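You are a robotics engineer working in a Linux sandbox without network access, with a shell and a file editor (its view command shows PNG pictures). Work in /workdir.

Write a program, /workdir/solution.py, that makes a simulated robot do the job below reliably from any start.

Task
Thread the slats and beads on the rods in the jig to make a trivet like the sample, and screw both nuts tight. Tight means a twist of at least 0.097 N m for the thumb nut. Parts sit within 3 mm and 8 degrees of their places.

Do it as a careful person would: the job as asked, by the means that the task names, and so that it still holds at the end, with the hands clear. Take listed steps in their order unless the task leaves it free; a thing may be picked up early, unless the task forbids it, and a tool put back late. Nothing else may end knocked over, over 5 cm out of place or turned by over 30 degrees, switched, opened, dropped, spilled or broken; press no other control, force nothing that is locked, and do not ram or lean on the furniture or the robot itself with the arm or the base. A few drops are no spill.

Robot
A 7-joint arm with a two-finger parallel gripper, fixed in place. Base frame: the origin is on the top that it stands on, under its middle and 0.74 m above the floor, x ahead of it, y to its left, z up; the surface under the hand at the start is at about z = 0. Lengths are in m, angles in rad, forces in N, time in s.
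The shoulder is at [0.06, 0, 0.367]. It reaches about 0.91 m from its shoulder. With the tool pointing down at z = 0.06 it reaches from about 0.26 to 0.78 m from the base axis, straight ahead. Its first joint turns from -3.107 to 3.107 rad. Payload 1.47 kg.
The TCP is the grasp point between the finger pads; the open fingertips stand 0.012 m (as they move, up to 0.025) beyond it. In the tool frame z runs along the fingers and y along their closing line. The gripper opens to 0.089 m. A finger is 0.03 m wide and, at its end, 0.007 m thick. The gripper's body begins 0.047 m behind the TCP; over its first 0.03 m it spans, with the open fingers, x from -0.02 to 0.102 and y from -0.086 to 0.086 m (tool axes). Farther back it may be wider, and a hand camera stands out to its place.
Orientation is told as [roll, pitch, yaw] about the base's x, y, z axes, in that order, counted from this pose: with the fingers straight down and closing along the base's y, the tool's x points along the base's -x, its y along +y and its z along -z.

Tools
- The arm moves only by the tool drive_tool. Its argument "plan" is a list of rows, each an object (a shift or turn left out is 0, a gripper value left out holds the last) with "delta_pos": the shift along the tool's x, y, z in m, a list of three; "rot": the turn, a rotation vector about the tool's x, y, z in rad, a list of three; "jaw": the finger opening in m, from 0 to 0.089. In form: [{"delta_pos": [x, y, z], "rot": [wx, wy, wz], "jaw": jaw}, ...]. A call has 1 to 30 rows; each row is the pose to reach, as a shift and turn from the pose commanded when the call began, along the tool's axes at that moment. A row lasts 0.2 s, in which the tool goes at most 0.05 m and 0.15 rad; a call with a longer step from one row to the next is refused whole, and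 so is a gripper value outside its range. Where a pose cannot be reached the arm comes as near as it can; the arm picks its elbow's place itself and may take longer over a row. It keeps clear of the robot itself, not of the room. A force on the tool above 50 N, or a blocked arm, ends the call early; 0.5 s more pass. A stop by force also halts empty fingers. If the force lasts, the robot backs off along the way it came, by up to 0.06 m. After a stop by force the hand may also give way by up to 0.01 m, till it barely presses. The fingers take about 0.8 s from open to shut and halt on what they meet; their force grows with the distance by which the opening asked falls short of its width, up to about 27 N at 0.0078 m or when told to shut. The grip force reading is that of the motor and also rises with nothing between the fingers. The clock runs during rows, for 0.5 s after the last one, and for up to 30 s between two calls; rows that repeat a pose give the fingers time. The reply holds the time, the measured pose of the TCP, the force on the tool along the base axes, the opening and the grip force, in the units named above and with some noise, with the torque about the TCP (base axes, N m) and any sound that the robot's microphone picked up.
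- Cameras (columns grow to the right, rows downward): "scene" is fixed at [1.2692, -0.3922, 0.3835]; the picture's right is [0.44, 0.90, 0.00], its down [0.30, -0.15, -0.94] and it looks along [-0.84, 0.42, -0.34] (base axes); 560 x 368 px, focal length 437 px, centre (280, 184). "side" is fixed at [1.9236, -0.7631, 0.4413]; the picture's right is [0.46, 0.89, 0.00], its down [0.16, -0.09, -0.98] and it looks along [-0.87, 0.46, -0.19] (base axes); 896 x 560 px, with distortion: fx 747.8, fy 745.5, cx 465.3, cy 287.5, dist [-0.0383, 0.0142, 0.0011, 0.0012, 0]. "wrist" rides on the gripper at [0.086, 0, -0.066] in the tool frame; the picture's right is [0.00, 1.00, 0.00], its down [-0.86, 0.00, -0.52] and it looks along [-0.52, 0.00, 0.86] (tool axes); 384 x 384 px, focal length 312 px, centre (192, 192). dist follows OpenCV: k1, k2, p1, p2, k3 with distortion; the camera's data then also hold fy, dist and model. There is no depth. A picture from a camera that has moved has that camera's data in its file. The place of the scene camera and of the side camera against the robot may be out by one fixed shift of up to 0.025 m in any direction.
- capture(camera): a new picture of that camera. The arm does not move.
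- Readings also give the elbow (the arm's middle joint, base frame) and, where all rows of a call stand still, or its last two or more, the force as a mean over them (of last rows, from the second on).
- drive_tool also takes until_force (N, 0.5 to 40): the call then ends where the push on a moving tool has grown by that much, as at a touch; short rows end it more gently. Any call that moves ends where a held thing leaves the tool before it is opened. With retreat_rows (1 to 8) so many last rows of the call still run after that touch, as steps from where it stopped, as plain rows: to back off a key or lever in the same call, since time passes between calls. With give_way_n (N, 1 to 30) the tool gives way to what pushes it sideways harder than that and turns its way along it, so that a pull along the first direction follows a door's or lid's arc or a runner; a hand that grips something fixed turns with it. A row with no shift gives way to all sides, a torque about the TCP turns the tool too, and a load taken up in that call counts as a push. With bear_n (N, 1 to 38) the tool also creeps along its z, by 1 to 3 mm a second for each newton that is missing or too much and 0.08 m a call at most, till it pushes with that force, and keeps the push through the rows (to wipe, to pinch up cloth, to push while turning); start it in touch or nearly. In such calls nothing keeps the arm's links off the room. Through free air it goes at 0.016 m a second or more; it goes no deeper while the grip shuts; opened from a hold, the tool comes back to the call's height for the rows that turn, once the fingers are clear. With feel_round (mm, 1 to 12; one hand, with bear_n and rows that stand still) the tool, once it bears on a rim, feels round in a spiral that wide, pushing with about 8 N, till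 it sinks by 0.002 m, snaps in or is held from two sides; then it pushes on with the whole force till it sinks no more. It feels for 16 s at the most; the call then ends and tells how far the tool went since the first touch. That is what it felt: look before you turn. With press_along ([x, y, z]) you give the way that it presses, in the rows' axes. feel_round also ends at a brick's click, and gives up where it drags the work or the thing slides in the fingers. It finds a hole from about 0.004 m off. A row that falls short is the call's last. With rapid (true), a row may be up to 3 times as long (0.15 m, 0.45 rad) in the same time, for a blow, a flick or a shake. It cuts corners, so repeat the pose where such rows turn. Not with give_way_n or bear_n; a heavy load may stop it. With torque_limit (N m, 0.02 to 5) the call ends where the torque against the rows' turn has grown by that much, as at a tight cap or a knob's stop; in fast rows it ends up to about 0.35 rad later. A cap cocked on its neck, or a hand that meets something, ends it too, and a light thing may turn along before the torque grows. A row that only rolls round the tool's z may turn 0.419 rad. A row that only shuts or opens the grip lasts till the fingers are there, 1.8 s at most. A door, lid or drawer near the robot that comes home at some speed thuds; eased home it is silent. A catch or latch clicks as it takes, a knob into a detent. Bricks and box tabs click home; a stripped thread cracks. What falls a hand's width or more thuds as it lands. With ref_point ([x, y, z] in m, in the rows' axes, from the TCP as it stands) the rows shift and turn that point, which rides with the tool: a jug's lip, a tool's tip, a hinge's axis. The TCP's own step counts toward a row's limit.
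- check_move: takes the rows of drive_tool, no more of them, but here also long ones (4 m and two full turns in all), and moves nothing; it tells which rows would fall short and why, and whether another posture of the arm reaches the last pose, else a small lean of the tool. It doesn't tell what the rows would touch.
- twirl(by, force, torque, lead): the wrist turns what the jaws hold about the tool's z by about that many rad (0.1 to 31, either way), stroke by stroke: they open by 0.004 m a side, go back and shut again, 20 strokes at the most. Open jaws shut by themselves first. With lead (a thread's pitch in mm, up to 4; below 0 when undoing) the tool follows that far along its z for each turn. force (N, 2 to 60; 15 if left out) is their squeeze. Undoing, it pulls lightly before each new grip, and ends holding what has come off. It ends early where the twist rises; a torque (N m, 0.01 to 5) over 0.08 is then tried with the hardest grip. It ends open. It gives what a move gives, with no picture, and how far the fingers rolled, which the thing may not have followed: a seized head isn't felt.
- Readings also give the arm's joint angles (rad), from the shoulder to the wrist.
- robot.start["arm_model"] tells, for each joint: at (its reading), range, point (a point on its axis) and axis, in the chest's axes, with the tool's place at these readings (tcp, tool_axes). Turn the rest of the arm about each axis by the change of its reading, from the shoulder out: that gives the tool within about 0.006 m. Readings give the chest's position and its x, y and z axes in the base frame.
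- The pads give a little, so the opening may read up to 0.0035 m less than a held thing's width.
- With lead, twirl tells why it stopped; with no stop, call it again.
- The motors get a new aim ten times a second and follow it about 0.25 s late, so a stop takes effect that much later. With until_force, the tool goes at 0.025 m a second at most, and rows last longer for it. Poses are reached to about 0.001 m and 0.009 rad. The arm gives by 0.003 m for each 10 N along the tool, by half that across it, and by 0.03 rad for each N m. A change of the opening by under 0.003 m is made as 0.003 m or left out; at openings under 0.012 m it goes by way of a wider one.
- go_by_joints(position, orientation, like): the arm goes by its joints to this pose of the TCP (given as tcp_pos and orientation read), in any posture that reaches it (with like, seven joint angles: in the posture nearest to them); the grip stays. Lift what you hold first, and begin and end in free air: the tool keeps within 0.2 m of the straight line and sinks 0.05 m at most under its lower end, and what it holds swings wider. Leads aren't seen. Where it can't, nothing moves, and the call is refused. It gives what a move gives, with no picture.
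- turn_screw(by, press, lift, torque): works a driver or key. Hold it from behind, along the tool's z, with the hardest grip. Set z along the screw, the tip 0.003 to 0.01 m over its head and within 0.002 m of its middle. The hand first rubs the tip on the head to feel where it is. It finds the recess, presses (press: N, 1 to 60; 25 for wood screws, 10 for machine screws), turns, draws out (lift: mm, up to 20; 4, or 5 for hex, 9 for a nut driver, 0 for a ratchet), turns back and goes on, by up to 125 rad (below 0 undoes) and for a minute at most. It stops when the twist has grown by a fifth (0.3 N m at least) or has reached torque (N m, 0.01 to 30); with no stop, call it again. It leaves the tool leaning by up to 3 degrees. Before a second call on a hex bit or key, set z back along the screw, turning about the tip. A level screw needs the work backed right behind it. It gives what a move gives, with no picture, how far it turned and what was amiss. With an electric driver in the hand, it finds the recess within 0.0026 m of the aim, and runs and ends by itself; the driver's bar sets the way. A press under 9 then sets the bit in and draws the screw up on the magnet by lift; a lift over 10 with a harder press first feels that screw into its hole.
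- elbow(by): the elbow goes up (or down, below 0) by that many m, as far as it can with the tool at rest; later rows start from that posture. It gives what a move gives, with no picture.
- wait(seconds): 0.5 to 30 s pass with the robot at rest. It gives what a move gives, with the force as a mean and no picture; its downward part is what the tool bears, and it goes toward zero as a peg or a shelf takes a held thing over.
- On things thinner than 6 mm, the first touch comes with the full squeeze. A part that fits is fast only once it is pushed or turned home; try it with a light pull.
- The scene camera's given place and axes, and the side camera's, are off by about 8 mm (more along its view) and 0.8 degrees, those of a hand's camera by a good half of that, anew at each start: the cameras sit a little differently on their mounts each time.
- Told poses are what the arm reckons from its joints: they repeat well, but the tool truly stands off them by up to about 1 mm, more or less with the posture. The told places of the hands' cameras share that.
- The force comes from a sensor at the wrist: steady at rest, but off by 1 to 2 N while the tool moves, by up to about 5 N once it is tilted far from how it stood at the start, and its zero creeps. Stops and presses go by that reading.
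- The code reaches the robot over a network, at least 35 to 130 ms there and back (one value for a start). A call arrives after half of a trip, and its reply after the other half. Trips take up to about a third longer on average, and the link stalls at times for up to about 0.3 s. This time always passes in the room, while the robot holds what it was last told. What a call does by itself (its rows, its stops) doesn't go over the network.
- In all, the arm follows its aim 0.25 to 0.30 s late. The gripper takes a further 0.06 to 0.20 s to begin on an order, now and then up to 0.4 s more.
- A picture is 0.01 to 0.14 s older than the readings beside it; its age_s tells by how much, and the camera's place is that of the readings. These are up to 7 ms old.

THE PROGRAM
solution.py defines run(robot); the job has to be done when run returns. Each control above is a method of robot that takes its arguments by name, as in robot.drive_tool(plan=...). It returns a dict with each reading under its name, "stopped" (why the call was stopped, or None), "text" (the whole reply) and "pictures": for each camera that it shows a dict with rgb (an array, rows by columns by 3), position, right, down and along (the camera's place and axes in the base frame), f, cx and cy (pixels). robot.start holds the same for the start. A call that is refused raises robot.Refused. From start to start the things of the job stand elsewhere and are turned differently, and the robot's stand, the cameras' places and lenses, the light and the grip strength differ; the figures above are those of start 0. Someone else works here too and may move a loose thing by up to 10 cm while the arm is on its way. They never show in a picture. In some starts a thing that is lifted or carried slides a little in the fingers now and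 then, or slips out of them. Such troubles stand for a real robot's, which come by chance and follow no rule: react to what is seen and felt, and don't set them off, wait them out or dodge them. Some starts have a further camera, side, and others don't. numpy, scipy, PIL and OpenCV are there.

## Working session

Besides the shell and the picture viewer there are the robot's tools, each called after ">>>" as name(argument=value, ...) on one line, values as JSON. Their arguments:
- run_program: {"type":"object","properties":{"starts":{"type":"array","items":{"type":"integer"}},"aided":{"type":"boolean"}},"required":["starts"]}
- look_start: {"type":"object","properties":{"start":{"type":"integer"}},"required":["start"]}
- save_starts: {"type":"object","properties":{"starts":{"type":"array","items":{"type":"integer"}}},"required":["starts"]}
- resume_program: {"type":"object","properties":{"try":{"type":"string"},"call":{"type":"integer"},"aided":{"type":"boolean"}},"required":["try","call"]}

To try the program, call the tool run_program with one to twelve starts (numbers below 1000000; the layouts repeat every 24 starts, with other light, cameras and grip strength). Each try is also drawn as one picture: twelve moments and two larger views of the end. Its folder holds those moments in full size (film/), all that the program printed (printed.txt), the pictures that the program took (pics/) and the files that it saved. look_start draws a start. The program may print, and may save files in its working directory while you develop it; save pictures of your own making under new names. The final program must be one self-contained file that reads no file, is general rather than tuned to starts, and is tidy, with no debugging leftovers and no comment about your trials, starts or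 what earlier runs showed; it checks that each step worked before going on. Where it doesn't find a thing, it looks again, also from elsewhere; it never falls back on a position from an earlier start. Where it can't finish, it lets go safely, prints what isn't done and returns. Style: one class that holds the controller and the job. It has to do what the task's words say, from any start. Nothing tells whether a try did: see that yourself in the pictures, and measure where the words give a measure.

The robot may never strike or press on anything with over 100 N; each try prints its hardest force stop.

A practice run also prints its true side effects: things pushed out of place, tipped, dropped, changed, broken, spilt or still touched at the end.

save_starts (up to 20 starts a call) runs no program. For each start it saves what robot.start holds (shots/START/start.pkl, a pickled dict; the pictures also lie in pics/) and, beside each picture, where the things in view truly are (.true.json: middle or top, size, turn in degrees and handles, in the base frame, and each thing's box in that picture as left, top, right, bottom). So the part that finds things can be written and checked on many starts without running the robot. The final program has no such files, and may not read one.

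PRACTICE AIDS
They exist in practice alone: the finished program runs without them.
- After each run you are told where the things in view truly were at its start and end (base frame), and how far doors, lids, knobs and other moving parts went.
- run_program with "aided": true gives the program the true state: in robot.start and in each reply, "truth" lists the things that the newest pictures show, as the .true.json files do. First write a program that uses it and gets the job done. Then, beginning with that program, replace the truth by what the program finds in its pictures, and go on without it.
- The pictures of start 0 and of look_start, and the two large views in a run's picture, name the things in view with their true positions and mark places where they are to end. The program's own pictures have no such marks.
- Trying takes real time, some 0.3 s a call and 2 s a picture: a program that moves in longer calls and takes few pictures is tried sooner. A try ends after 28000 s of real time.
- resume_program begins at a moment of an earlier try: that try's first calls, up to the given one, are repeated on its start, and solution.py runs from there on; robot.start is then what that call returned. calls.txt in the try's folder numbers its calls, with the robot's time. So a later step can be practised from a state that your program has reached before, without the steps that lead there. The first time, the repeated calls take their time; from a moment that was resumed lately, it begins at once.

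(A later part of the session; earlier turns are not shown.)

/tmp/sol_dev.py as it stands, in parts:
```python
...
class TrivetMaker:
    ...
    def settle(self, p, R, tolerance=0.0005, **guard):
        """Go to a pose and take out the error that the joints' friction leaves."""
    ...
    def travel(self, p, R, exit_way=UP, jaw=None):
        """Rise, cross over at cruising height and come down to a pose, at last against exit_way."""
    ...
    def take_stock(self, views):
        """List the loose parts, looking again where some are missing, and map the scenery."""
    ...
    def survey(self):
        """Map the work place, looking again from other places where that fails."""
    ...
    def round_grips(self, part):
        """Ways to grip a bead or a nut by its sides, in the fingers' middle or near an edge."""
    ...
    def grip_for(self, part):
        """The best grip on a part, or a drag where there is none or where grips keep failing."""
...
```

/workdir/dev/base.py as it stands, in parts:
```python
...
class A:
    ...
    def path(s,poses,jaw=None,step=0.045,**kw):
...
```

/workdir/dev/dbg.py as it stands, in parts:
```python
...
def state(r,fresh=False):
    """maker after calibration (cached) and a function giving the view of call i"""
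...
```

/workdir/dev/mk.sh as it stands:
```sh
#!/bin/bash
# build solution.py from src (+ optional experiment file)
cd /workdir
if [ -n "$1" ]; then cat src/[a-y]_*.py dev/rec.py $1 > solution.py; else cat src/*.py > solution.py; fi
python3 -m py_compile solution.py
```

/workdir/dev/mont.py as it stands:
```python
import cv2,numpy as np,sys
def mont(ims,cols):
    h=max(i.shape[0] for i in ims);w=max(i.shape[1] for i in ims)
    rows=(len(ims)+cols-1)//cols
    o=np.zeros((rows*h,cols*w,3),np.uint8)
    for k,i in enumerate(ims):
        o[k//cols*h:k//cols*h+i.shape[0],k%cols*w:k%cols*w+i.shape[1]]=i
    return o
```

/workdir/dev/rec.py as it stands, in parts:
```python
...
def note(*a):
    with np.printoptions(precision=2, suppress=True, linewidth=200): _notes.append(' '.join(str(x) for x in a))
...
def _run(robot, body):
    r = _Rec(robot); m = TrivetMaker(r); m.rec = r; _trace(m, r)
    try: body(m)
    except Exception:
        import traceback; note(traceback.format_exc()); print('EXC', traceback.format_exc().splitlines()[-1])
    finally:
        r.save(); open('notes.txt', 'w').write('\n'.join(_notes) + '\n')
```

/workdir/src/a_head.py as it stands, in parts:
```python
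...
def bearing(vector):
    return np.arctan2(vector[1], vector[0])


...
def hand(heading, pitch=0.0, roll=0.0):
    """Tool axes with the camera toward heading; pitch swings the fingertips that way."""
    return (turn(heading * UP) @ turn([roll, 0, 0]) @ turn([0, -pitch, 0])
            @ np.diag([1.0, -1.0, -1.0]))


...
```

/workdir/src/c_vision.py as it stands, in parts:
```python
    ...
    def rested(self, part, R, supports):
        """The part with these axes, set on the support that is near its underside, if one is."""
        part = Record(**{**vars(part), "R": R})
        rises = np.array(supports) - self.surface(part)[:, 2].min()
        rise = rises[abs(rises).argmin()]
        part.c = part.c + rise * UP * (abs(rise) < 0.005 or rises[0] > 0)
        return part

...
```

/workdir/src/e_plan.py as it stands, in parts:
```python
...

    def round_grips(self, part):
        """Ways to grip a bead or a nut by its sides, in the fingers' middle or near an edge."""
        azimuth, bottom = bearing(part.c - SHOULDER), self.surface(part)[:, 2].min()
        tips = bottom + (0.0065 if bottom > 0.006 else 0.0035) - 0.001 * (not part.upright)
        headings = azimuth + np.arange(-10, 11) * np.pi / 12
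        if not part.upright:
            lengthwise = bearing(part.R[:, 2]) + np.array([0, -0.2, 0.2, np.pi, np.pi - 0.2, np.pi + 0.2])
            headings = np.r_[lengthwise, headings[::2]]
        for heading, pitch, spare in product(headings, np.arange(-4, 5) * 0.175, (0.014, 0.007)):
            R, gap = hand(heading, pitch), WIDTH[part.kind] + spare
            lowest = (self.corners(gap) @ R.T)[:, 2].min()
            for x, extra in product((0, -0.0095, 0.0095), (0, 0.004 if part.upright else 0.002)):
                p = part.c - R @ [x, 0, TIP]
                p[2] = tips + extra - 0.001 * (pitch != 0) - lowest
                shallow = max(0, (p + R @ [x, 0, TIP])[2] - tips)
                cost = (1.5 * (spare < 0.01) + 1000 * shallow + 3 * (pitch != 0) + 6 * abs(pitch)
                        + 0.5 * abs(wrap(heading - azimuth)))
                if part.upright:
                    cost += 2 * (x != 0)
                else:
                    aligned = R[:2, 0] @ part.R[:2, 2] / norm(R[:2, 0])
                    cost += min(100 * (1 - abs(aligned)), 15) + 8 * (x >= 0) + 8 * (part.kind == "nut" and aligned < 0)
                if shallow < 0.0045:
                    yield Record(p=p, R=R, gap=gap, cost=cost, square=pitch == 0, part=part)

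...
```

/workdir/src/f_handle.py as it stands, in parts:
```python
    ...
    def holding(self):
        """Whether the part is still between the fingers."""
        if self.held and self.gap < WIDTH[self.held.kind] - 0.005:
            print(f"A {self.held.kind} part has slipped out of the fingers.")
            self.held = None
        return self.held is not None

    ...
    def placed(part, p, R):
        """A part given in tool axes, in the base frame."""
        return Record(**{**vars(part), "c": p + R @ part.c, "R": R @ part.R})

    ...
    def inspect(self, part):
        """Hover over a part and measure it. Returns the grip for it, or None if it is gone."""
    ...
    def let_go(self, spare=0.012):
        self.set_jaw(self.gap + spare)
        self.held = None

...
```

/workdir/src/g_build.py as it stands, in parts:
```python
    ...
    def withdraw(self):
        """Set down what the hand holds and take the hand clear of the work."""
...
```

```bash
cd /workdir; cat dev/e7.py; sed -n 40,80p dev/rec.py; dev/mk.sh dev/e7.py
```

```text
def run(robot): _run(robot, lambda m: m.work())
        if f is None: return
        def g(*a, **k):
            depth[0] += 1; t = _time.process_time()
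            try: o = f(*a, **k)
            finally: depth[0] -= 1
            with np.printoptions(suppress=True):
                note(' ' * depth[0] + '#%d %s(%s) -> %s' % (len(r.log) - 1, name, ', '.join(_fmt(x) for x in a), _fmt(o)), extra() if extra else '', '[%.0fs]' % (_time.process_time() - t) if _time.process_time() - t > 8 else '')
            return o
        setattr(m, name, g)
    for n in ('drag', 'list_strays', 'put_down', 'seen_seated', 'screw', 'add', 'start_on_rods', 'grip_for', 'felt_seated', 'nut_height'): wrapm(n)
    def true_near():
        T = next((l[2]['truth'] for l in r.log[::-1] if l[2].get('truth')), [])
        T = [t for t in T if norm(np.array(t['centre']) - m.p) < 0.13]
        if not T: return ''
        t = min(T, key=lambda t: norm((np.array(t['centre']) - m.p)[:2]))
        return 'TRUE %s %s y%.0f t%.0f' % (t['name'], (np.array(t['centre']) * 1000).round(), t['yaw'], t['tilt'])
    wrapm('measure', true_near)
    wrapm('feel_for_hole', lambda: '%s %s' % (_fmt(m.p), m.reply['text'].split('\n')[-1][:150]))
    def twists():
        o = []
        for n, k, rep in r.log[-2::-1]:
            if n != 'drive_tool' or k['plan'][0].get('rot') != [0, 0, 0.025]: break
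            o.insert(0, '%.2f' % rep['ft_torque'][2])
        return ' '.join(o) + ' grip %s F %s' % (r.log[-2][2]['grip_force'], r.log[-2][2]['ft_force'])
    wrapm('tighten', twists)
    wrapm('pick', lambda: 'gap %.1f held %s' % (m.gap * 1000, _fmt(m.held)))
    wrapm('check_held', lambda: _fmt(m.held))
    wrapm('measure_jig', lambda: 'mount %s rods %s %s' % ((m.mount * 1000).round(1), _fmt(m.rods[0]), _fmt(m.rods[1])))
    wrapm('take_stock', lambda: ''.join('\n      ' + _fmt(p) for p in m.loose))
    sw = m.swing
    def swing(p, R):
        n = len(r.log); o = sw(p, R)
        if not o or abs(m.joints[2]) > 0.6: note('    #%d swing' % (len(r.log) - 1), o, r.log[-1][0], p * 1000, m.joints, str(m.reply['stopped'])[:90])
        return o
    m.swing = swing
    ca = m.carry
    def carry(*a):
        o = ca(*a)
        if not o or abs(m.joints[2]) > 0.4: note('    #%d carry' % (len(r.log) - 1), o, a[0] * 1000, m.joints)
        return o
    m.carry = carry
```

>>> run_program(starts=[124,134], aided=true)

```text
start 124: the program ran to its end; ended at 1394 s after 889 calls; force stops 0; side effects: none; picture: runs/029_start124/film.png
truly, at the start (base frame, m): black bead middle [0.333, -0.237, 0.006], turned 61.0 degrees; black bead middle [0.539, -0.139, 0.006], turned 107.0 degrees; pale slat middle [0.668, -0.166, 0.013], turned -9.0 degrees; black bead middle [0.496, -0.186, 0.006], turned 9.0 degrees; black bead middle [0.164, -0.06, 0.006], turned 12.0 degrees; dark slat middle [0.584, -0.28, 0.008], turned -176.0 degrees; black bead middle [0.368, 0.042, 0.006], turned 173.0 degrees; black bead middle [0.402, -0.132, 0.006], turned 174.0 degrees; pale slat middle [0.778, -0.046, 0.018], turned 12.0 degrees; black bead middle [0.18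, -0.103, 0.006], turned -109.0 degrees; black bead middle [0.436, -0.174, 0.006], turned 92.0 degrees; dark slat middle [0.577, 0.076, 0.008], turned 146.0 degrees; black bead middle [0.14, -0.181, 0.006], turned 77.0 degrees; black bead middle [0.271, 0.062, 0.006], turned 136.0 degrees; pale slat middle [0.729, 0.101, 0.008], turned 74.0 degrees; thumb nut middle [0.26, -0.113, 0.021], turned -176.0 degrees
truly, at the end (base frame, m): black bead middle [0.578, -0.073, 0.088], turned 103.0 degrees; black bead middle [0.482, -0.072, 0.033], turned 88.0 degrees; pale slat middle [0.53, -0.072, 0.047], turned 0.0 degrees; black bead middle [0.578, -0.072, 0.061], turned 37.0 degrees; black bead middle [0.483, -0.072, 0.143], turned 22.0 degrees; dark slat middle [0.53, -0.072, 0.13], turned 180.0 degrees; black bead middle [0.482, -0.072, 0.088], turned 152.0 degrees; black bead middle [0.578, -0.072, 0.033], turned -152.0 degrees; pale slat middle [0.53, -0.072, 0.102], turned 0.0 degrees; black bead middle [0.578, -0.072, 0.116], turned -75.0 degrees; black bead middle [0.482, -0.072, 0.061], turned 93.0 degrees; dark slat middle [0.53, -0.072, 0.075], turned 180.0 degrees; black bead middle [0.578, -0.073, 0.143], turned 158.0 degrees; black bead middle [0.483, -0.072, 0.116], turned 112.0 degrees; pale slat middle [0.53, -0.073, 0.157], turned 0.0 degrees; thumb nut middle [0.578, -0.072, 0.173], turned 111.0 degrees
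A nut is tight, with a twist of 0.170 N m.
A nut part has slipped out of the fingers.
A nut did not get on its rod.
A nut is tight, with a twist of 0.160 N m.
The trivet is built and both nuts are tight.

start 134: the program ran to its end; ended at 1280 s after 804 calls; force stops 0; side effects: none; picture: runs/029_start134/film.png
truly, at the start (base frame, m): black bead middle [0.373, -0.022, 0.006], turned -173.0 degrees; black bead middle [0.355, -0.125, 0.006], turned -138.0 degrees; pale slat middle [0.676, -0.199, 0.008], turned 24.0 degrees; black bead middle [0.509, 0.091, 0.006], turned -68.0 degrees; black bead middle [0.423, 0.087, 0.006], turned 154.0 degrees; dark slat middle [0.736, -0.097, 0.008], turned -28.0 degrees; black bead middle [0.257, -0.225, 0.006], turned -176.0 degrees; black bead middle [0.485, -0.098, 0.006], turned -162.0 degrees; pale slat middle [0.646, 0.155, 0.008], turned 150.0 degrees; black bead middle [0.297, -0.084, 0.018], turned 139.0 degrees; black bead middle [0.54, -0.076, 0.006], turned -51.0 degrees; dark slat middle [0.821, 0.037, 0.018], turned -154.0 degrees; black bead middle [0.582, 0.071, 0.006], turned 134.0 degrees; black bead middle [0.396, -0.044, 0.006], turned -25.0 degrees; pale slat middle [0.774, 0.197, 0.008], turned -99.0 degrees; thumb nut middle [0.391, -0.13, 0.009], turned -113.0 degrees
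truly, at the end (base frame, m): black bead middle [0.578, -0.022, 0.061], turned 180.0 degrees; black bead middle [0.577, -0.022, 0.116], turned -113.0 degrees; pale slat middle [0.53, -0.022, 0.102], turned 0.0 degrees; black bead middle [0.577, -0.023, 0.088], turned -71.0 degrees; black bead middle [0.482, -0.022, 0.116], turned 149.0 degrees; dark slat middle [0.529, -0.022, 0.075], turned 0.0 degrees; black bead middle [0.577, -0.022, 0.143], turned -124.0 degrees; black bead middle [0.482, -0.022, 0.061], turned -153.0 degrees; pale slat middle [0.53, -0.022, 0.047], turned 180.0 degrees; black bead middle [0.482, -0.022, 0.143], turned 157.0 degrees; black bead middle [0.482, -0.022, 0.033], turned 0.0 degrees; dark slat middle [0.53, -0.022, 0.13], turned 180.0 degrees; black bead middle [0.482, -0.022, 0.088], turned 116.0 degrees; black bead middle [0.577, -0.022, 0.033], turned -56.0 degrees; pale slat middle [0.53, -0.023, 0.157], turned 180.0 degrees; thumb nut middle [0.482, -0.022, 0.173], turned 170.0 degrees
A dark part has slipped out of the fingers.
A dark part did not get to its place on the stack.
A nut is tight, with a twist of 0.160 N m.
A nut is tight, with a twist of 0.180 N m.
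The trivet is built and both nuts are tight.
```

```bash
cd /workdir; cp /tmp/final_v2.py solution.py; python3 - <<'E'
import glob,json,numpy as np
fs=sorted(glob.glob('runs/026_start124/pics/*_wrist.json'),key=lambda f:int(f.split('/')[-1].split('_')[0]))
out=[]
for f in fs:
    j=json.load(open(f)); p=np.array(j['position']); a=np.array(j['along'])
    out.append((int(f.split('/')[-1].split('_')[0]),p,p+a*(0-p[2])/a[2]))
# low views only
print(len(out))
print(' '.join('%d:(%d,%d,%d)'%(n,*(p*1000)) for n,p,q in out if p[2]<0.2))
E
```

```text
248
75:(623,-180,165) 77:(624,-139,139) 104:(496,-125,164) 106:(466,-200,164) 108:(481,-162,139) 137:(750,-146,180) 139:(738,-225,172) 141:(744,-185,151) 164:(530,-173,165) 166:(496,-245,164) 169:(513,-209,139) 194:(589,-182,164) 196:(558,-256,164) 198:(574,-219,139) 222:(669,61,165) 224:(624,-5,164) 226:(646,27,139) 248:(457,13,165) 250:(452,53,139) 273:(423,-262,164) 275:(370,-323,164) 277:(397,-292,139) 301:(836,7,177) 303:(852,-71,177) 305:(844,-31,152) 310:(846,8,183) 312:(862,-69,183) 314:(854,-30,159) 338:(373,50,164) 340:(362,89,139) 364:(289,-110,133) 366:(254,-183,133) 368:(272,-147,108) 384:(305,-56,129) 386:(284,-134,129) 388:(286,-93,105) 405:(493,-232,165) 407:(450,-300,164) 409:(471,-266,139) 433:(666,-234,164) 435:(671,-314,164) 437:(668,-274,139) 459:(299,-312,164) 462:(231,-354,164) 464:(265,-333,139) 521:(491,-206,133) 560:(218,-256,149) 562:(144,-289,149) 564:(181,-272,124) 581:(299,-311,163) 583:(230,-354,164) 585:(265,-332,138) 607:(491,-262,104) 609:(413,-244,104) 611:(455,-237,85) 651:(573,-163,188) 653:(573,-223,137) 655:(574,-176,143) 697:(314,-144,147) 699:(286,-69,147) 701:(304,-105,122) 840:(553,-263,104) 842:(473,-266,104) 844:(513,-248,85) 859:(534,-228,165) 861:(493,-298,164) 863:(514,-263,139) 885:(713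,195,171) 887:(790,173,171) 889:(752,184,146) 930:(622,181,164) 932:(675,122,165) 934:(648,152,140) 954:(574,-278,164) 956:(531,-347,164) 958:(552,-312,139) 1099:(354,-121,179) 1102:(313,-190,179) 1104:(334,-156,154)
```

View /workdir/runs/026_start124/film.png

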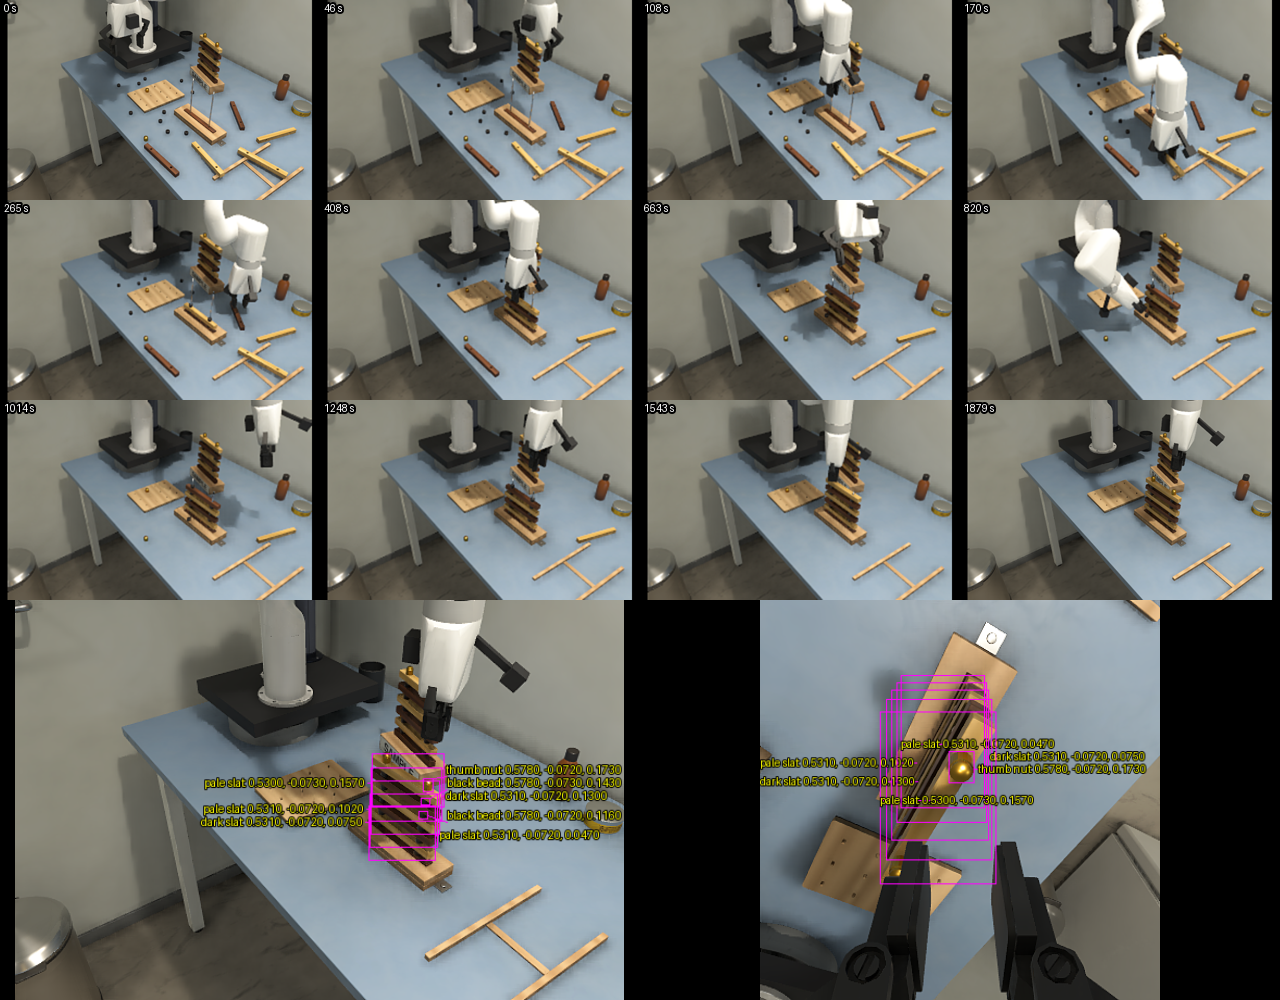

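```bash
cd /workdir; python3 - <<'E'
import sys,glob,cv2,itertools
sys.path.insert(0,'dev')
from mont import mont
ims=[]
for n in (521,607,611,651,655,840,844,863):
    im=cv2.imread('runs/026_start124/pics/%d_wrist.png'%n); cv2.putText(im,str(n),(5,20),0,0.6,(0,255,255),2); ims.append(im)
cv2.imwrite('/tmp/w124.png',mont(ims,4))
L=[l.split() for l in open('/workdir/runs/026_start124/calls.txt')]
s=''
for l in L[470:870]:
    n=int(l[0]); s+=(' %d@%d:'%(n,float(l[1])) if n%20==0 else '')+{'drive_tool':'d','capture':'C','go_by_joints':'j','wait':'w'}[l[3]]
print(s)
E
```

```text
dCdddddjd 480@701:dCdjdCdjdCjCjCjCjCjC 500@721:jCjCjddddCdCdCdddddd 520@754:dddddjddddCdCdCddddd 540@784:CddddddjdCdjdddCdCdC 560@820:dddddddjddCdjdCdjdCj 580@846:CjCjCjCjCjCjCjdddCdC 600@875:dCdddddjddCdjdCdjdCj 620@908:CjCjCjCjCjCjCjCjCjdd 640@946:ddCdCdCddjddCdjdCdjd 660@973:CjCjCjCjCjCjCjCjdCdj 680@995:dCdjCjCjCjCjCjCjCjCj 700@1043:dCdjdCdjdCdjdCdjdCjC 720@1076:jCjCjCjCjCjdCdjdCdjd 740@1115:CdjdCjCjCjCjCjCjCjCj 760@1139:CjCjCjCdjdCdjdCdjddd 780@1186:CdCdCddddddddddjdddC 800@1227:dCdCdddddCddddddjdCd 820@1255:jdddCdCdCdddddddddjd 840@1292:dCdjdCdjdCjCjCjCjCjC 860@1315:jCjCjdddCdC
```

View /tmp/w124.png

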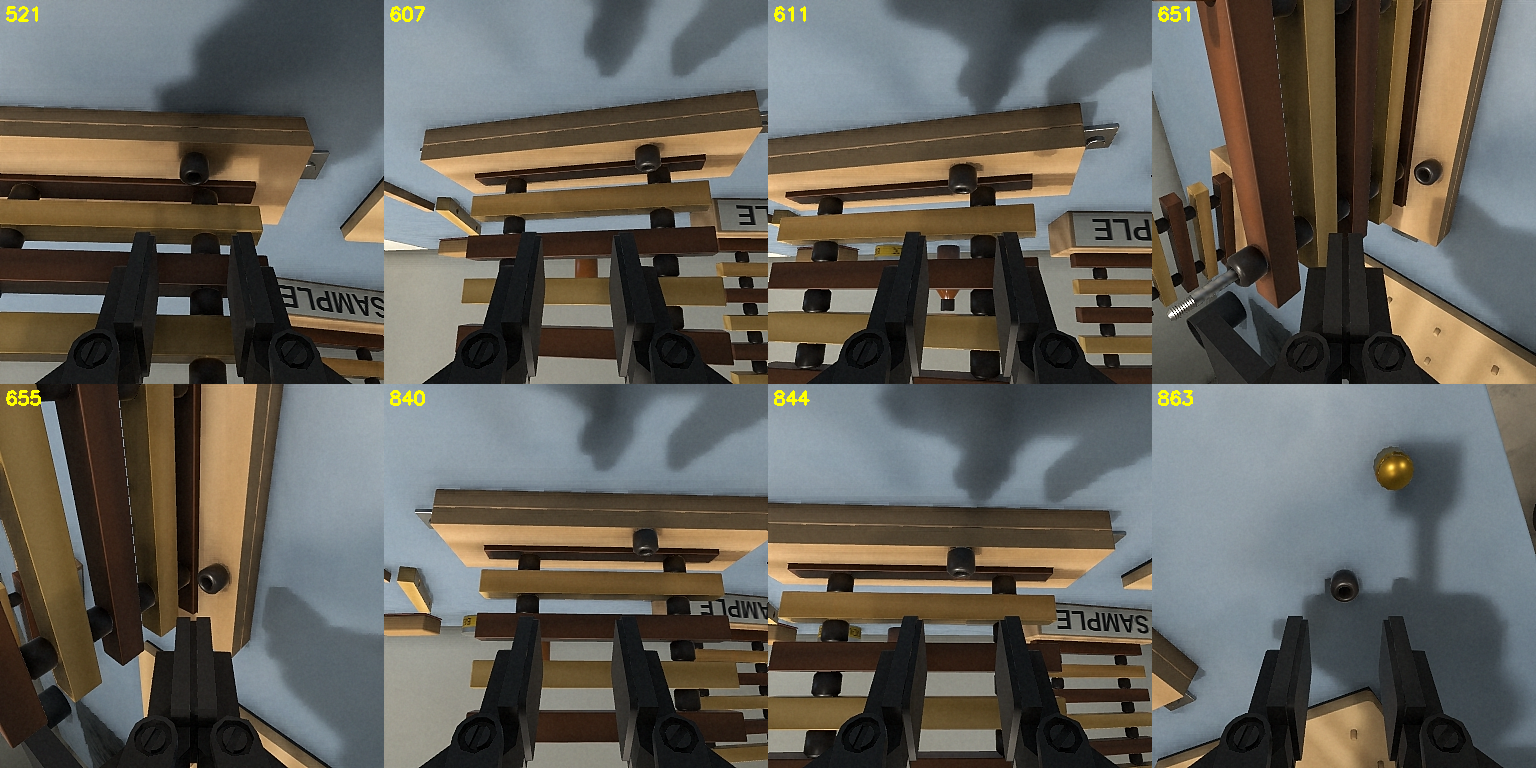

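```bash
cd /workdir; cat > dev/x_look.py <<'E'
import numpy as np, cv2
def run(robot):
    s = robot.start
    print({k: s[k] for k in ("tcp_pos", "orientation", "finger_gap", "ft_force", "stopped") if k in s})
    def shot(tag):
        r = robot.capture(camera="wrist")
        cv2.imwrite("v_%s.png" % tag, r["pictures"]["wrist"]["rgb"][..., ::-1])
        print(tag, [(t["centre"], t["tilt"]) for t in r["truth"] if "bead" in t["name"] and t["centre"][2] < 0.031])
    shot("a")
    r = robot.drive_tool(plan=[{"jaw": 0}] * 2); print(r["finger_gap"], r["tcp_pos"], r["ft_force"], r["stopped"])
    shot("b")
E
cp dev/x_look.py solution.py; sed -n 553,570p runs/026_start124/calls.txt
```

```text
553 808.5 s drive_tool
554 809.7 s drive_tool
555 809.7 s capture
556 810.9 s drive_tool
557 811.0 s capture
558 812.3 s drive_tool
559 812.4 s capture
560 820.1 s drive_tool
561 821.8 s drive_tool
562 822.8 s drive_tool
563 823.8 s drive_tool
564 824.8 s drive_tool
565 826.2 s drive_tool
566 828.4 s drive_tool
567 830.6 s go_by_joints
568 833.1 s drive_tool
569 834.9 s drive_tool
570 834.9 s capture
```

>>> resume_program(try="026_start124", call=563, aided=true)

```text
start 124: the program ran to its end; ended at 826 s after 3 calls; force stops 0; side effects: none; picture: runs/030_start124/film.png
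truly, at the start (base frame, m): black bead middle [0.333, -0.237, 0.006], turned 61.0 degrees; black bead middle [0.539, -0.139, 0.006], turned 107.0 degrees; pale slat middle [0.668, -0.166, 0.013], turned -9.0 degrees; black bead middle [0.496, -0.186, 0.006], turned 9.0 degrees; black bead middle [0.164, -0.06, 0.006], turned 12.0 degrees; dark slat middle [0.584, -0.28, 0.008], turned -176.0 degrees; black bead middle [0.368, 0.042, 0.006], turned 173.0 degrees; black bead middle [0.402, -0.132, 0.006], turned 174.0 degrees; pale slat middle [0.778, -0.046, 0.018], turned 12.0 degrees; black bead middle [0.18, -0.103, 0.006], turned -109.0 degrees; black bead middle [0.436, -0.174, 0.006], turned 92.0 degrees; dark slat middle [0.577, 0.076, 0.008], turned 146.0 degrees; black bead middle [0.14, -0.181, 0.006], turned 77.0 degrees; black bead middle [0.271, 0.062, 0.006], turned 136.0 degrees; pale slat middle [0.729, 0.101, 0.008], turned 74.0 degrees; thumb nut middle [0.26, -0.113, 0.021], turned -176.0 degrees
truly, at the end (base frame, m): black bead middle [0.578, -0.072, 0.088], turned 130.0 degrees; black bead middle [0.481, -0.072, 0.033], turned 122.0 degrees; pale slat middle [0.53, -0.072, 0.047], turned 0.0 degrees; black bead middle [0.577, -0.072, 0.061], turned 7.0 degrees; black bead middle [0.578, -0.071, 0.115], turned 7.0 degrees; dark slat middle [0.53, -0.071, 0.129], turned -180.0 degrees; black bead middle [0.482, -0.071, 0.088], turned 163.0 degrees; black bead middle [0.578, -0.072, 0.033], turned -157.0 degrees; pale slat middle [0.53, -0.071, 0.102], turned 0.0 degrees; black bead middle [0.488, -0.095, 0.029], turned -68.0 degrees; black bead middle [0.481, -0.072, 0.061], turned 126.0 degrees; dark slat middle [0.53, -0.072, 0.074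], turned 180.0 degrees; black bead middle [0.482, -0.072, 0.143], turned 148.0 degrees; black bead middle [0.482, -0.072, 0.115], turned 114.0 degrees; pale slat middle [0.729, 0.101, 0.008], turned 74.0 degrees; thumb nut middle [0.26, -0.113, 0.021], turned -176.0 degrees
{'tcp_pos': [0.4837, -0.1152, 0.0709], 'orientation': [-0.002, -0.698, 1.352], 'finger_gap': 0.026, 'ft_force': [-0.4, 0.1, 0.3], 'stopped': None}
a [([0.488, -0.095, 0.029], 0)]
0.0 [0.4828, -0.1148, 0.0711] [-0.3, 0.3, 0.2] None
b [([0.488, -0.095, 0.029], 0)]
```

>>> resume_program(try="026_start124", call=565, aided=true)

```text
start 124: the program ran to its end; ended at 828 s after 3 calls; force stops 0; side effects: none; picture: runs/031_start124/film.png
truly, at the start (base frame, m): black bead middle [0.333, -0.237, 0.006], turned 61.0 degrees; black bead middle [0.539, -0.139, 0.006], turned 107.0 degrees; pale slat middle [0.668, -0.166, 0.013], turned -9.0 degrees; black bead middle [0.496, -0.186, 0.006], turned 9.0 degrees; black bead middle [0.164, -0.06, 0.006], turned 12.0 degrees; dark slat middle [0.584, -0.28, 0.008], turned -176.0 degrees; black bead middle [0.368, 0.042, 0.006], turned 173.0 degrees; black bead middle [0.402, -0.132, 0.006], turned 174.0 degrees; pale slat middle [0.778, -0.046, 0.018], turned 12.0 degrees; black bead middle [0.18, -0.103, 0.006], turned -109.0 degrees; black bead middle [0.436, -0.174, 0.006], turned 92.0 degrees; dark slat middle [0.577, 0.076, 0.008], turned 146.0 degrees; black bead middle [0.14, -0.181, 0.006], turned 77.0 degrees; black bead middle [0.271, 0.062, 0.006], turned 136.0 degrees; pale slat middle [0.729, 0.101, 0.008], turned 74.0 degrees; thumb nut middle [0.26, -0.113, 0.021], turned -176.0 degrees
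truly, at the end (base frame, m): black bead middle [0.578, -0.072, 0.088], turned 130.0 degrees; black bead middle [0.482, -0.072, 0.033], turned 121.0 degrees; pale slat middle [0.53, -0.072, 0.047], turned 0.0 degrees; black bead middle [0.578, -0.072, 0.061], turned 7.0 degrees; black bead middle [0.578, -0.071, 0.115], turned 7.0 degrees; dark slat middle [0.53, -0.071, 0.129], turned 180.0 degrees; black bead middle [0.482, -0.071, 0.088], turned 163.0 degrees; black bead middle [0.578, -0.072, 0.033], turned -157.0 degrees; pale slat middle [0.53, -0.071, 0.102], turned 0.0 degrees; black bead middle [0.488, -0.095, 0.029], turned -68.0 degrees; dark slat middle [0.53, -0.072, 0.074], turned 180.0 degrees; black bead middle [0.482, -0.072, 0.143], turned 148.0 degrees; black bead middle [0.482, -0.072, 0.115], turned 114.0 degrees; pale slat middle [0.729, 0.101, 0.008], turned 74.0 degrees; thumb nut middle [0.26, -0.113, 0.021], turned -176.0 degrees; thumb nut middle [0.481, -0.267, 0.009], turned 153.0 degrees
{'tcp_pos': [0.4835, -0.1087, 0.0642], 'orientation': [0.0, -0.7, 1.354], 'finger_gap': 0.026, 'ft_force': [-0.3, -0.1, 0.7], 'stopped': "stopped in row 4: the force on the tool changed by as much as was asked; the commanded pose now lies on the row's line, as far along as the tool got"}
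a [([0.488, -0.095, 0.029], 0)]
0.0 [0.4842, -0.1094, 0.0644] [-0.5, 0.0, 0.4] None
b [([0.488, -0.095, 0.029], 0)]
```

```bash
cd /workdir; cp /tmp/final_v2.py solution.py; cat dev/base.py | head -40; cat dev/t_near.py | head -40; cat dev/e10.py; sed -n 80,120p dev/rec.py; ls runs/029_start124
```

```text
import numpy as np, pickle, time, cv2
from types import SimpleNamespace as Rec
from scipy.spatial.transform import Rotation as Rot
DOWN=np.diag([-1.,1,-1])
def rotv(w): return cv2.Rodrigues(np.asarray(w,float))[0]
def logr(R): return Rot.from_matrix(R).as_rotvec()
def wrap(a): return (a+np.pi)%(2*np.pi)-np.pi
def hand(heading,pitch=0.,roll=0.):
    """tool x (camera side) along heading; pitch>0 swings the fingers toward the camera side"""
    return rotv([0,0,heading])@rotv([roll,0,0])@rotv([0,-pitch,0])@np.diag([1.,-1,-1])
class A:
    def __init__(s,robot):
        s.r=robot; s.m=robot.start['arm_model']; s.chest=np.array(robot.start['chest position']); s.take(robot.start); s.cp,s.cR=s.p,s.R; s.log=[]; s.verbose=True
    def take(s,o):
        s.o=o; s.p=np.array(o['tcp_pos']); s.R=Rot.from_euler('xyz',o['orientation']).as_matrix()@DOWN; s.q=np.array(o['joint angles']); return o
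    def fk(s,q):
        R=np.eye(3);t=np.zeros(3);ax=[];pt=[]
        for a,p,d in zip(np.array(s.m['axis']),np.array(s.m['point']),q-np.array(s.m['at'])):
            ax.append(R@a);pt.append(R@p+t+s.chest)
            r=rotv(a/np.linalg.norm(a)*d); t=R@(p-r@p)+t; R=R@r
        return R@np.array(s.m['tcp'])+t+s.chest,R@np.array(s.m['tool_axes']).T,np.array(ax),np.array(pt)
    def ik(s,p,R):
        az=np.arctan2(p[1],p[0]-0.06)
        q=np.array([az,0.3,0,1.7,0,1.1,0]); 
        Rf=s.fk(q)[1]; q[6]=np.arctan2(R[:,0]@Rf[:,1],R[:,0]@Rf[:,0])
        lo,hi=np.array(s.m['range']).T
        for i in range(40):
            pf,Rf,ax,pt=s.fk(q); e=np.r_[p-pf,0.3*logr(R@Rf.T)]
            if np.linalg.norm(e)<1e-4: return q
            J=np.vstack([np.cross(ax,pf-pt).T,0.3*ax.T]);J[:,2]=0
            dq=J.T@np.linalg.solve(J@J.T+1e-4*np.eye(6),e)
            q=np.clip(q+dq*min(1,0.4/abs(dq).max()),lo,hi)
        return None
    def path(s,poses,jaw=None,step=0.045,**kw):
        pts=[];p0,R0=s.cp,s.cR
        for p,R in poses:
            p=np.array(p,float);w=logr(R0.T@R)
            n=int(max(1,np.ceil(np.linalg.norm(p-p0)/step),np.ceil(np.linalg.norm(w)/0.14)))
            pts+=[(p0+(p-p0)*k/n,R0@rotv(w*k/n)) for k in range(1,n+1)];p0,R0=p,R
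        while pts:
from dbg import *
import time
m,view=state('017_start4')
vs=[view(i) for i in m.caps[:17]]
m.take_stock(vs)
for c in ((.164,-.06),(.18,-.103),(.14,-.181),(.15,-.058),(.168,.015),(.201,-.087),(.239,-.083),(.272,.062),(.08,-.195),(.038,-.231),(.213,-.074),(.188,.133)):
    p=Record(kind='bead',c=np.array([*c,.0063]),R=np.eye(3),upright=True)
    m.loose=[p]; sc=m.scenery; m.scenery=sc[sc[:,2]>0.05]
    t=time.time(); g=m.grip_for(p); m.scenery=sc
    print(c,None if not g else (g.p*1000,'tilt %.0f'%np.degrees(np.arccos(-g.R[2,2]*.999999)),'cost %.1f room %.1f'%(g.cost,g.room*1000),g.exit_way,m.posture(g.p,g.R)),'%.1fs'%(time.time()-t))
def body(m):
    rng = np.random.default_rng(int(m.robot.start['pictures']['wrist']['rgb'].sum()))
    drive, pick, plan, count = m.drive, m.pick, [None], [0]
    def slip():
        note('    #%d INJECT' % (len(m.rec.log) - 1), plan[0], m.held.kind, m.p * 1000); plan[0] = None
        m.set_jaw(m.gap + 0.008); m.robot.wait(seconds=0.5); m.set_jaw(0); m.reply['stopped'] = 'injected'; m.aim = (m.p, m.R)
        return False
    def pick2(part):
        o = pick(part); plan[0] = None
        if o and count[0] < 5:
            late = m.deck > 0.13 and part.kind in PROFILE
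            if rng.random() < (0.45 if late else 0.2):
                count[0] += 1
                plan[0] = str(rng.choice(['deck', 'tip', 'lateral'], p=[.5, .25, .25]) if late else rng.choice(['carry', 'aside', 'lateral', 'tip'], p=[.2, .3, .35, .15]))
        return o
    def drive2(way, **k):
        if m.held and plan[0]:
            to_rods = m.from_stack(way[-1][0]) < 0.005 and len(way) == 1
            if plan[0] in ('carry', 'aside') and len(way) > 3:
                drive(way[:rng.integers(1, len(way)) if plan[0] == 'carry' else len(way)], **k); return slip()
            if to_rods and plan[0] == 'lateral':
                t = 1 - rng.random() ** 2 * 0.6; drive([(m.p + t * (way[0][0] - m.p), way[0][1])]); return slip()
            if to_rods and plan[0] == 'tip' and k:
                drive(way, **k); return slip()
            if to_rods and plan[0] == 'deck':
                q = m.jig.c + rng.choice([-0.025, -0.01, 0.02, 0.068]) * m.jig.R[:, 0]; R = way[0][1]
                drive([(np.r_[q[:2], way[0][0][2]], R)]); drive([(q + (m.deck + 0.028) * UP, R)], until_force=3); slip(); m.go(m.p + 0.0 * UP); return False
        return drive(way, **k)
    m.drive, m.pick = drive2, pick2
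    m.build()
    for rod in m.rods:
        m.travel(rod + 0.22 * UP, hand(bearing(rod - SHOULDER)), jaw=0.024); h = m.nut_height(rod, m.deck + 0.0086); y = lambda: [(t["centre"], t["yaw"]) for t in m.robot.capture(camera="wrist").get("truth", []) if "nut" in t["name"]]
        note("RETEST before", y()); m.tighten(rod, h); note("RETEST after", y())
    m.withdraw()
def run(robot): _run(robot, body)
    m.carry = carry
    d = m.drive
    def drive(*a, **k):
        o = d(*a, **k)
        if not o: note('    #%d drive stopped at' % (len(r.log) - 1), m.p * 1000, 'aim', a[0][-1][0] * 1000, 'F', m.force, str(m.reply['stopped'])[:90])
        return o
    m.drive = drive
def _run(robot, body):
    r = _Rec(robot); m = TrivetMaker(r); m.rec = r; _trace(m, r)
    try: body(m)
    except Exception:
        import traceback; note(traceback.format_exc()); print('EXC', traceback.format_exc().splitlines()[-1])
    finally:
        r.save(); open('notes.txt', 'w').write('\n'.join(_notes) + '\n')
calls.txt
film
film.png
notes.txt
pics
printed.txt
rec.pkl
solution.py
```

```bash
cd /workdir; cat dev/dbg.py; cat > dev/t_lean.py <<'E'
from dbg import *
import time,sys
m,view=state('029_start124')
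vs=[view(i) for i in m.caps[:17]]
m.take_stock(vs)
import inspect,textwrap
src=textwrap.dedent(inspect.getsource(type(m).round_grips))
ns=dict(type(m).round_grips.__globals__)
exec(src.replace('np.arange(-4, 5) * 0.175','np.arange(-4, 7) * 0.175'),ns)
old,new=type(m).round_grips,ns['round_grips']
for layers in (1,2,4):
  m.deck=FIRST_SLAT_TOP+layers*0.0276; m.stack=[m.deck+0.0126,m.deck]
  for x,y,z in ((-.042,-.023,.022),(0,-.017,.022),(0.02,0.028,.022),(0.06,-.02,.022),(0.09,0,.022),(-0.09,0.005,.022),(0,-.044,0),(0.02,.05,0),(0,-.06,0)):
    p=Record(kind='bead',c=m.jig.c+m.jig.R@[x,y,z+.0063],R=np.eye(3),upright=True)
    m.loose=[p]; out=[]
    for f in (old,new):
        type(m).round_grips=f
        t=time.time(); g=m.grip_for(p)
        out.append('None' if not g else 'pitch %3.0f gap %2.0f cost %4.1f room %4.1f %.0fs'%(np.degrees(np.arcsin(g.R[2,0])),g.gap*1000,g.cost,g.room*1000,time.time()-t))
    print(layers,(x,y,z),' | '.join(out))
E
cd dev; python3 t_lean.py
```

```text
from maps import *
import os
def state(r,fresh=False):
    """maker after calibration (cached) and a function giving the view of call i"""
    R=Replay(r); f=f'/tmp/state_{r}.pkl'
    m=TrivetMaker(R)
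    if os.path.exists(f) and not fresh: vars(m).update(pickle.load(open(f,'rb')))
    else:
        m.take_stock=lambda v: None
        caps=iter([i for i,l in enumerate(R.log) if l[0]=='capture'])
        def look():
            i=next(caps); j=max(k for k in range(i) if 'finger_gap' in R.log[k][2]); m.read(R.log[j][2])
            return m.view(unpack(R.log[i][2])['pictures']['wrist'])
        m.look=look; m.travel=m.go=lambda *a,**k: True
        m.survey(); del m.take_stock, m.look, m.travel, m.go
        pickle.dump({k:v for k,v in vars(m).items() if k!='robot'},open(f,'wb'))
    def view(i):
        j=max(k for k in range(i) if 'finger_gap' in R.log[k][2]); m.read(R.log[j][2])
        pic=unpack(R.log[i][2])['pictures']['wrist']; v=m.view(pic); v.rgb=pic['rgb']; v.i=i; return v
    m.log=R.log; m.caps=[i for i,l in enumerate(R.log) if l[0]=='capture']
    return m,view
def over(m,v,parts,k=3,w=60,at=None):
    c=m.project(v,parts[0].c) if at is None else np.array(at); x0,y0=(c-w).round().astype(int)
    rgb=v.rgb.copy(); rgb[~v.clear]=rgb[~v.clear]*0.75+[0,0,30]
    im=cv2.resize(cv2.getRectSubPix(rgb,(2*w+1,2*w+1),(float(x0+w),float(y0+w)))[...,::-1],None,fx=k,fy=k,interpolation=cv2.INTER_CUBIC)
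    im=(255*(im/255.)**0.7).astype(np.uint8)
    for p,col in zip(parts,((0,0,255),(0,255,0),(255,255,0))):
        own,_,_=m.outline(v,p)
        for q in m.project(v,own@p.R.T+p.c): cv2.circle(im,tuple(((q-[x0,y0]+0.5)*k).astype(int)),1,col,-1)
    cv2.putText(im,str(v.i),(3,14),0,0.5,(0,255,255),1)
    return im
def save(ims,cols,name='dbg'): cv2.imwrite(f'/workdir/view/{name}.png',mont(ims,cols))
np.set_printoptions(precision=2,suppress=True,linewidth=180)
1 (-0.042, -0.023, 0.022) pitch -20 gap 28 cost 20.6 room  1.3 4s | pitch -20 gap 28 cost 20.6 room  1.3 4s
1 (0, -0.017, 0.022) pitch -10 gap 28 cost 34.2 room -0.5 4s | pitch -10 gap 28 cost 34.2 room -0.5 4s
1 (0.02, 0.028, 0.022) pitch   0 gap 28 cost  7.0 room  2.6 1s | pitch   0 gap 28 cost  7.0 room  2.6 1s
1 (0.06, -0.02, 0.022) pitch  10 gap 28 cost 23.3 room  0.9 3s | pitch  10 gap 28 cost 23.3 room  0.9 3s
1 (0.09, 0, 0.022) pitch   0 gap 28 cost  3.9 room  4.1 0s | pitch   0 gap 28 cost  3.9 room  4.1 0s
1 (-0.09, 0.005, 0.022) pitch   0 gap 28 cost  3.3 room  3.9 0s | pitch   0 gap 28 cost  3.3 room  3.9 0s
1 (0, -0.044, 0) pitch   0 gap 28 cost  5.9 room  3.0 1s | pitch   0 gap 28 cost  5.9 room  3.0 1s
1 (0.02, 0.05, 0) pitch   0 gap 28 cost  2.8 room  8.4 0s | pitch   0 gap 28 cost  2.8 room  8.4 0s
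1 (0, -0.06, 0) pitch   0 gap 28 cost  0.7 room  9.7 0s | pitch   0 gap 28 cost  0.7 room  9.7 0s
2 (-0.042, -0.023, 0.022) pitch -20 gap 28 cost 23.4 room  0.9 4s | pitch  60 gap 28 cost 22.4 room  2.2 4s
2 (0, -0.017, 0.022) pitch -10 gap 28 cost 34.2 room -0.5 4s | pitch -10 gap 28 cost 34.2 room -0.5 4s
2 (0.02, 0.028, 0.022) pitch  10 gap 28 cost  9.7 room  5.3 2s | pitch  10 gap 28 cost  9.7 room  5.3 2s
2 (0.06, -0.02, 0.022) pitch  10 gap 28 cost 23.3 room  0.9 3s | pitch  10 gap 28 cost 23.3 room  0.9 4s
2 (0.09, 0, 0.022) pitch -10 gap 28 cost  9.1 room  7.4 2s | pitch -10 gap 28 cost  9.1 room  7.4 2s
2 (-0.09, 0.005, 0.022) pitch   0 gap 28 cost  8.7 room  2.1 2s | pitch   0 gap 28 cost  8.7 room  2.1 2s
2 (0, -0.044, 0) pitch   0 gap 28 cost  5.9 room  3.0 1s | pitch   0 gap 28 cost  5.9 room  3.0 1s
2 (0.02, 0.05, 0) pitch   0 gap 28 cost  2.8 room  7.2 0s | pitch   0 gap 28 cost  2.8 room  7.2 0s
2 (0, -0.06, 0) pitch   0 gap 28 cost  0.7 room  9.7 0s | pitch   0 gap 28 cost  0.7 room  9.7 0s
4 (-0.042, -0.023, 0.022) pitch -40 gap 28 cost 36.7 room -0.5 4s | pitch  60 gap 28 cost 21.6 room  2.3 5s
4 (0, -0.017, 0.022) pitch   0 gap  0 cost 26.1 room -0.4 7s | pitch  60 gap 21 cost 38.3 room -0.1 5s
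4 (0.02, 0.028, 0.022) pitch -20 gap 28 cost 10.2 room  4.3 2s | pitch -20 gap 28 cost 10.2 room  4.3 2s
4 (0.06, -0.02, 0.022) pitch -20 gap 21 cost 31.2 room  0.0 4s | pitch -20 gap 21 cost 31.2 room  0.0 4s
4 (0.09, 0, 0.022) pitch -20 gap 28 cost 11.9 room  3.1 3s | pitch -20 gap 28 cost 11.9 room  3.1 3s
4 (-0.09, 0.005, 0.022) pitch  40 gap 28 cost 25.3 room  0.8 4s | pitch  40 gap 28 cost 25.3 room  0.8 4s
4 (0, -0.044, 0) pitch -10 gap 28 cost 10.0 room  4.5 3s | pitch -10 gap 28 cost 10.0 room  4.5 3s
4 (0.02, 0.05, 0) pitch -10 gap 28 cost  9.9 room  9.5 3s | pitch -10 gap 28 cost  9.9 room  9.5 3s
4 (0, -0.06, 0) pitch   0 gap 28 cost  5.0 room  3.3 1s | pitch   0 gap 28 cost  5.0 room  3.3 1s
```

```bash
cd /workdir; grep -n "np.arange(-4, 5) \* 0.175" src/*.py; sed -i 's/np.arange(-4, 5) \* 0.175/np.arange(-4, 7) * 0.175/' src/e_plan.py
cat > dev/e11.py <<'E'
def body(m):
    rng = np.random.default_rng(int(m.robot.start['pictures']['wrist']['rgb'].sum()))
    room, dist, fetch = m.make_room, m.from_stack, m.fetch
    choosing = [False]
    def from_stack(c):
        late = m.deck > 0.13
        return dist(c) + (1.0 if choosing[0] and not late and 0.024 < c[2] < 0.034 else 0)
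    def fetch2(kind):
        choosing[0] = True
        try: return fetch(kind)
        finally: choosing[0] = False
    def make_room():
        room()
        for side in (-1, 1):
            m.fetch("bead")
            spot = m.jig.c + m.jig.R @ [rng.choice([-0.024, 0.024, -0.075, 0.075]), side * rng.uniform(0.018, 0.025), 0] + (JIG[2] + 0.0075) * UP
            R = hand(bearing(m.jig.R[:, 0]))
            p = spot - R @ m.held.c
            m.travel(p + 0.03 * UP, R); m.settle(p + 0.01 * UP, R); m.go(m.aim[0] - 0.01 * UP, until_force=3, step=0.002)
            if m.holding():
                part = m.placed(m.held, m.p, m.R); part.views = []; m.let_go(0.0045)
                m.loose.append(m.rested(part, part.R, (JIG[2],))); note("PARKED", (part.c - m.jig.c) @ m.jig.R * 1000)
    m.make_room, m.from_stack, m.fetch = make_room, from_stack, fetch2
    m.survey(); m.make_room()
    for colour in ORDER:
        m.add("bead", [0]); m.add("bead", [1]); m.add(colour, [0, 1])
    print("stack done, searches", m.searches); m.withdraw()
def run(robot): _run(robot, body)
E
dev/mk.sh dev/e11.py
```

```text
src/e_plan.py:79:        for heading, pitch, spare in product(headings, np.arange(-4, 5) * 0.175, (0.014, 0.007)):
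```

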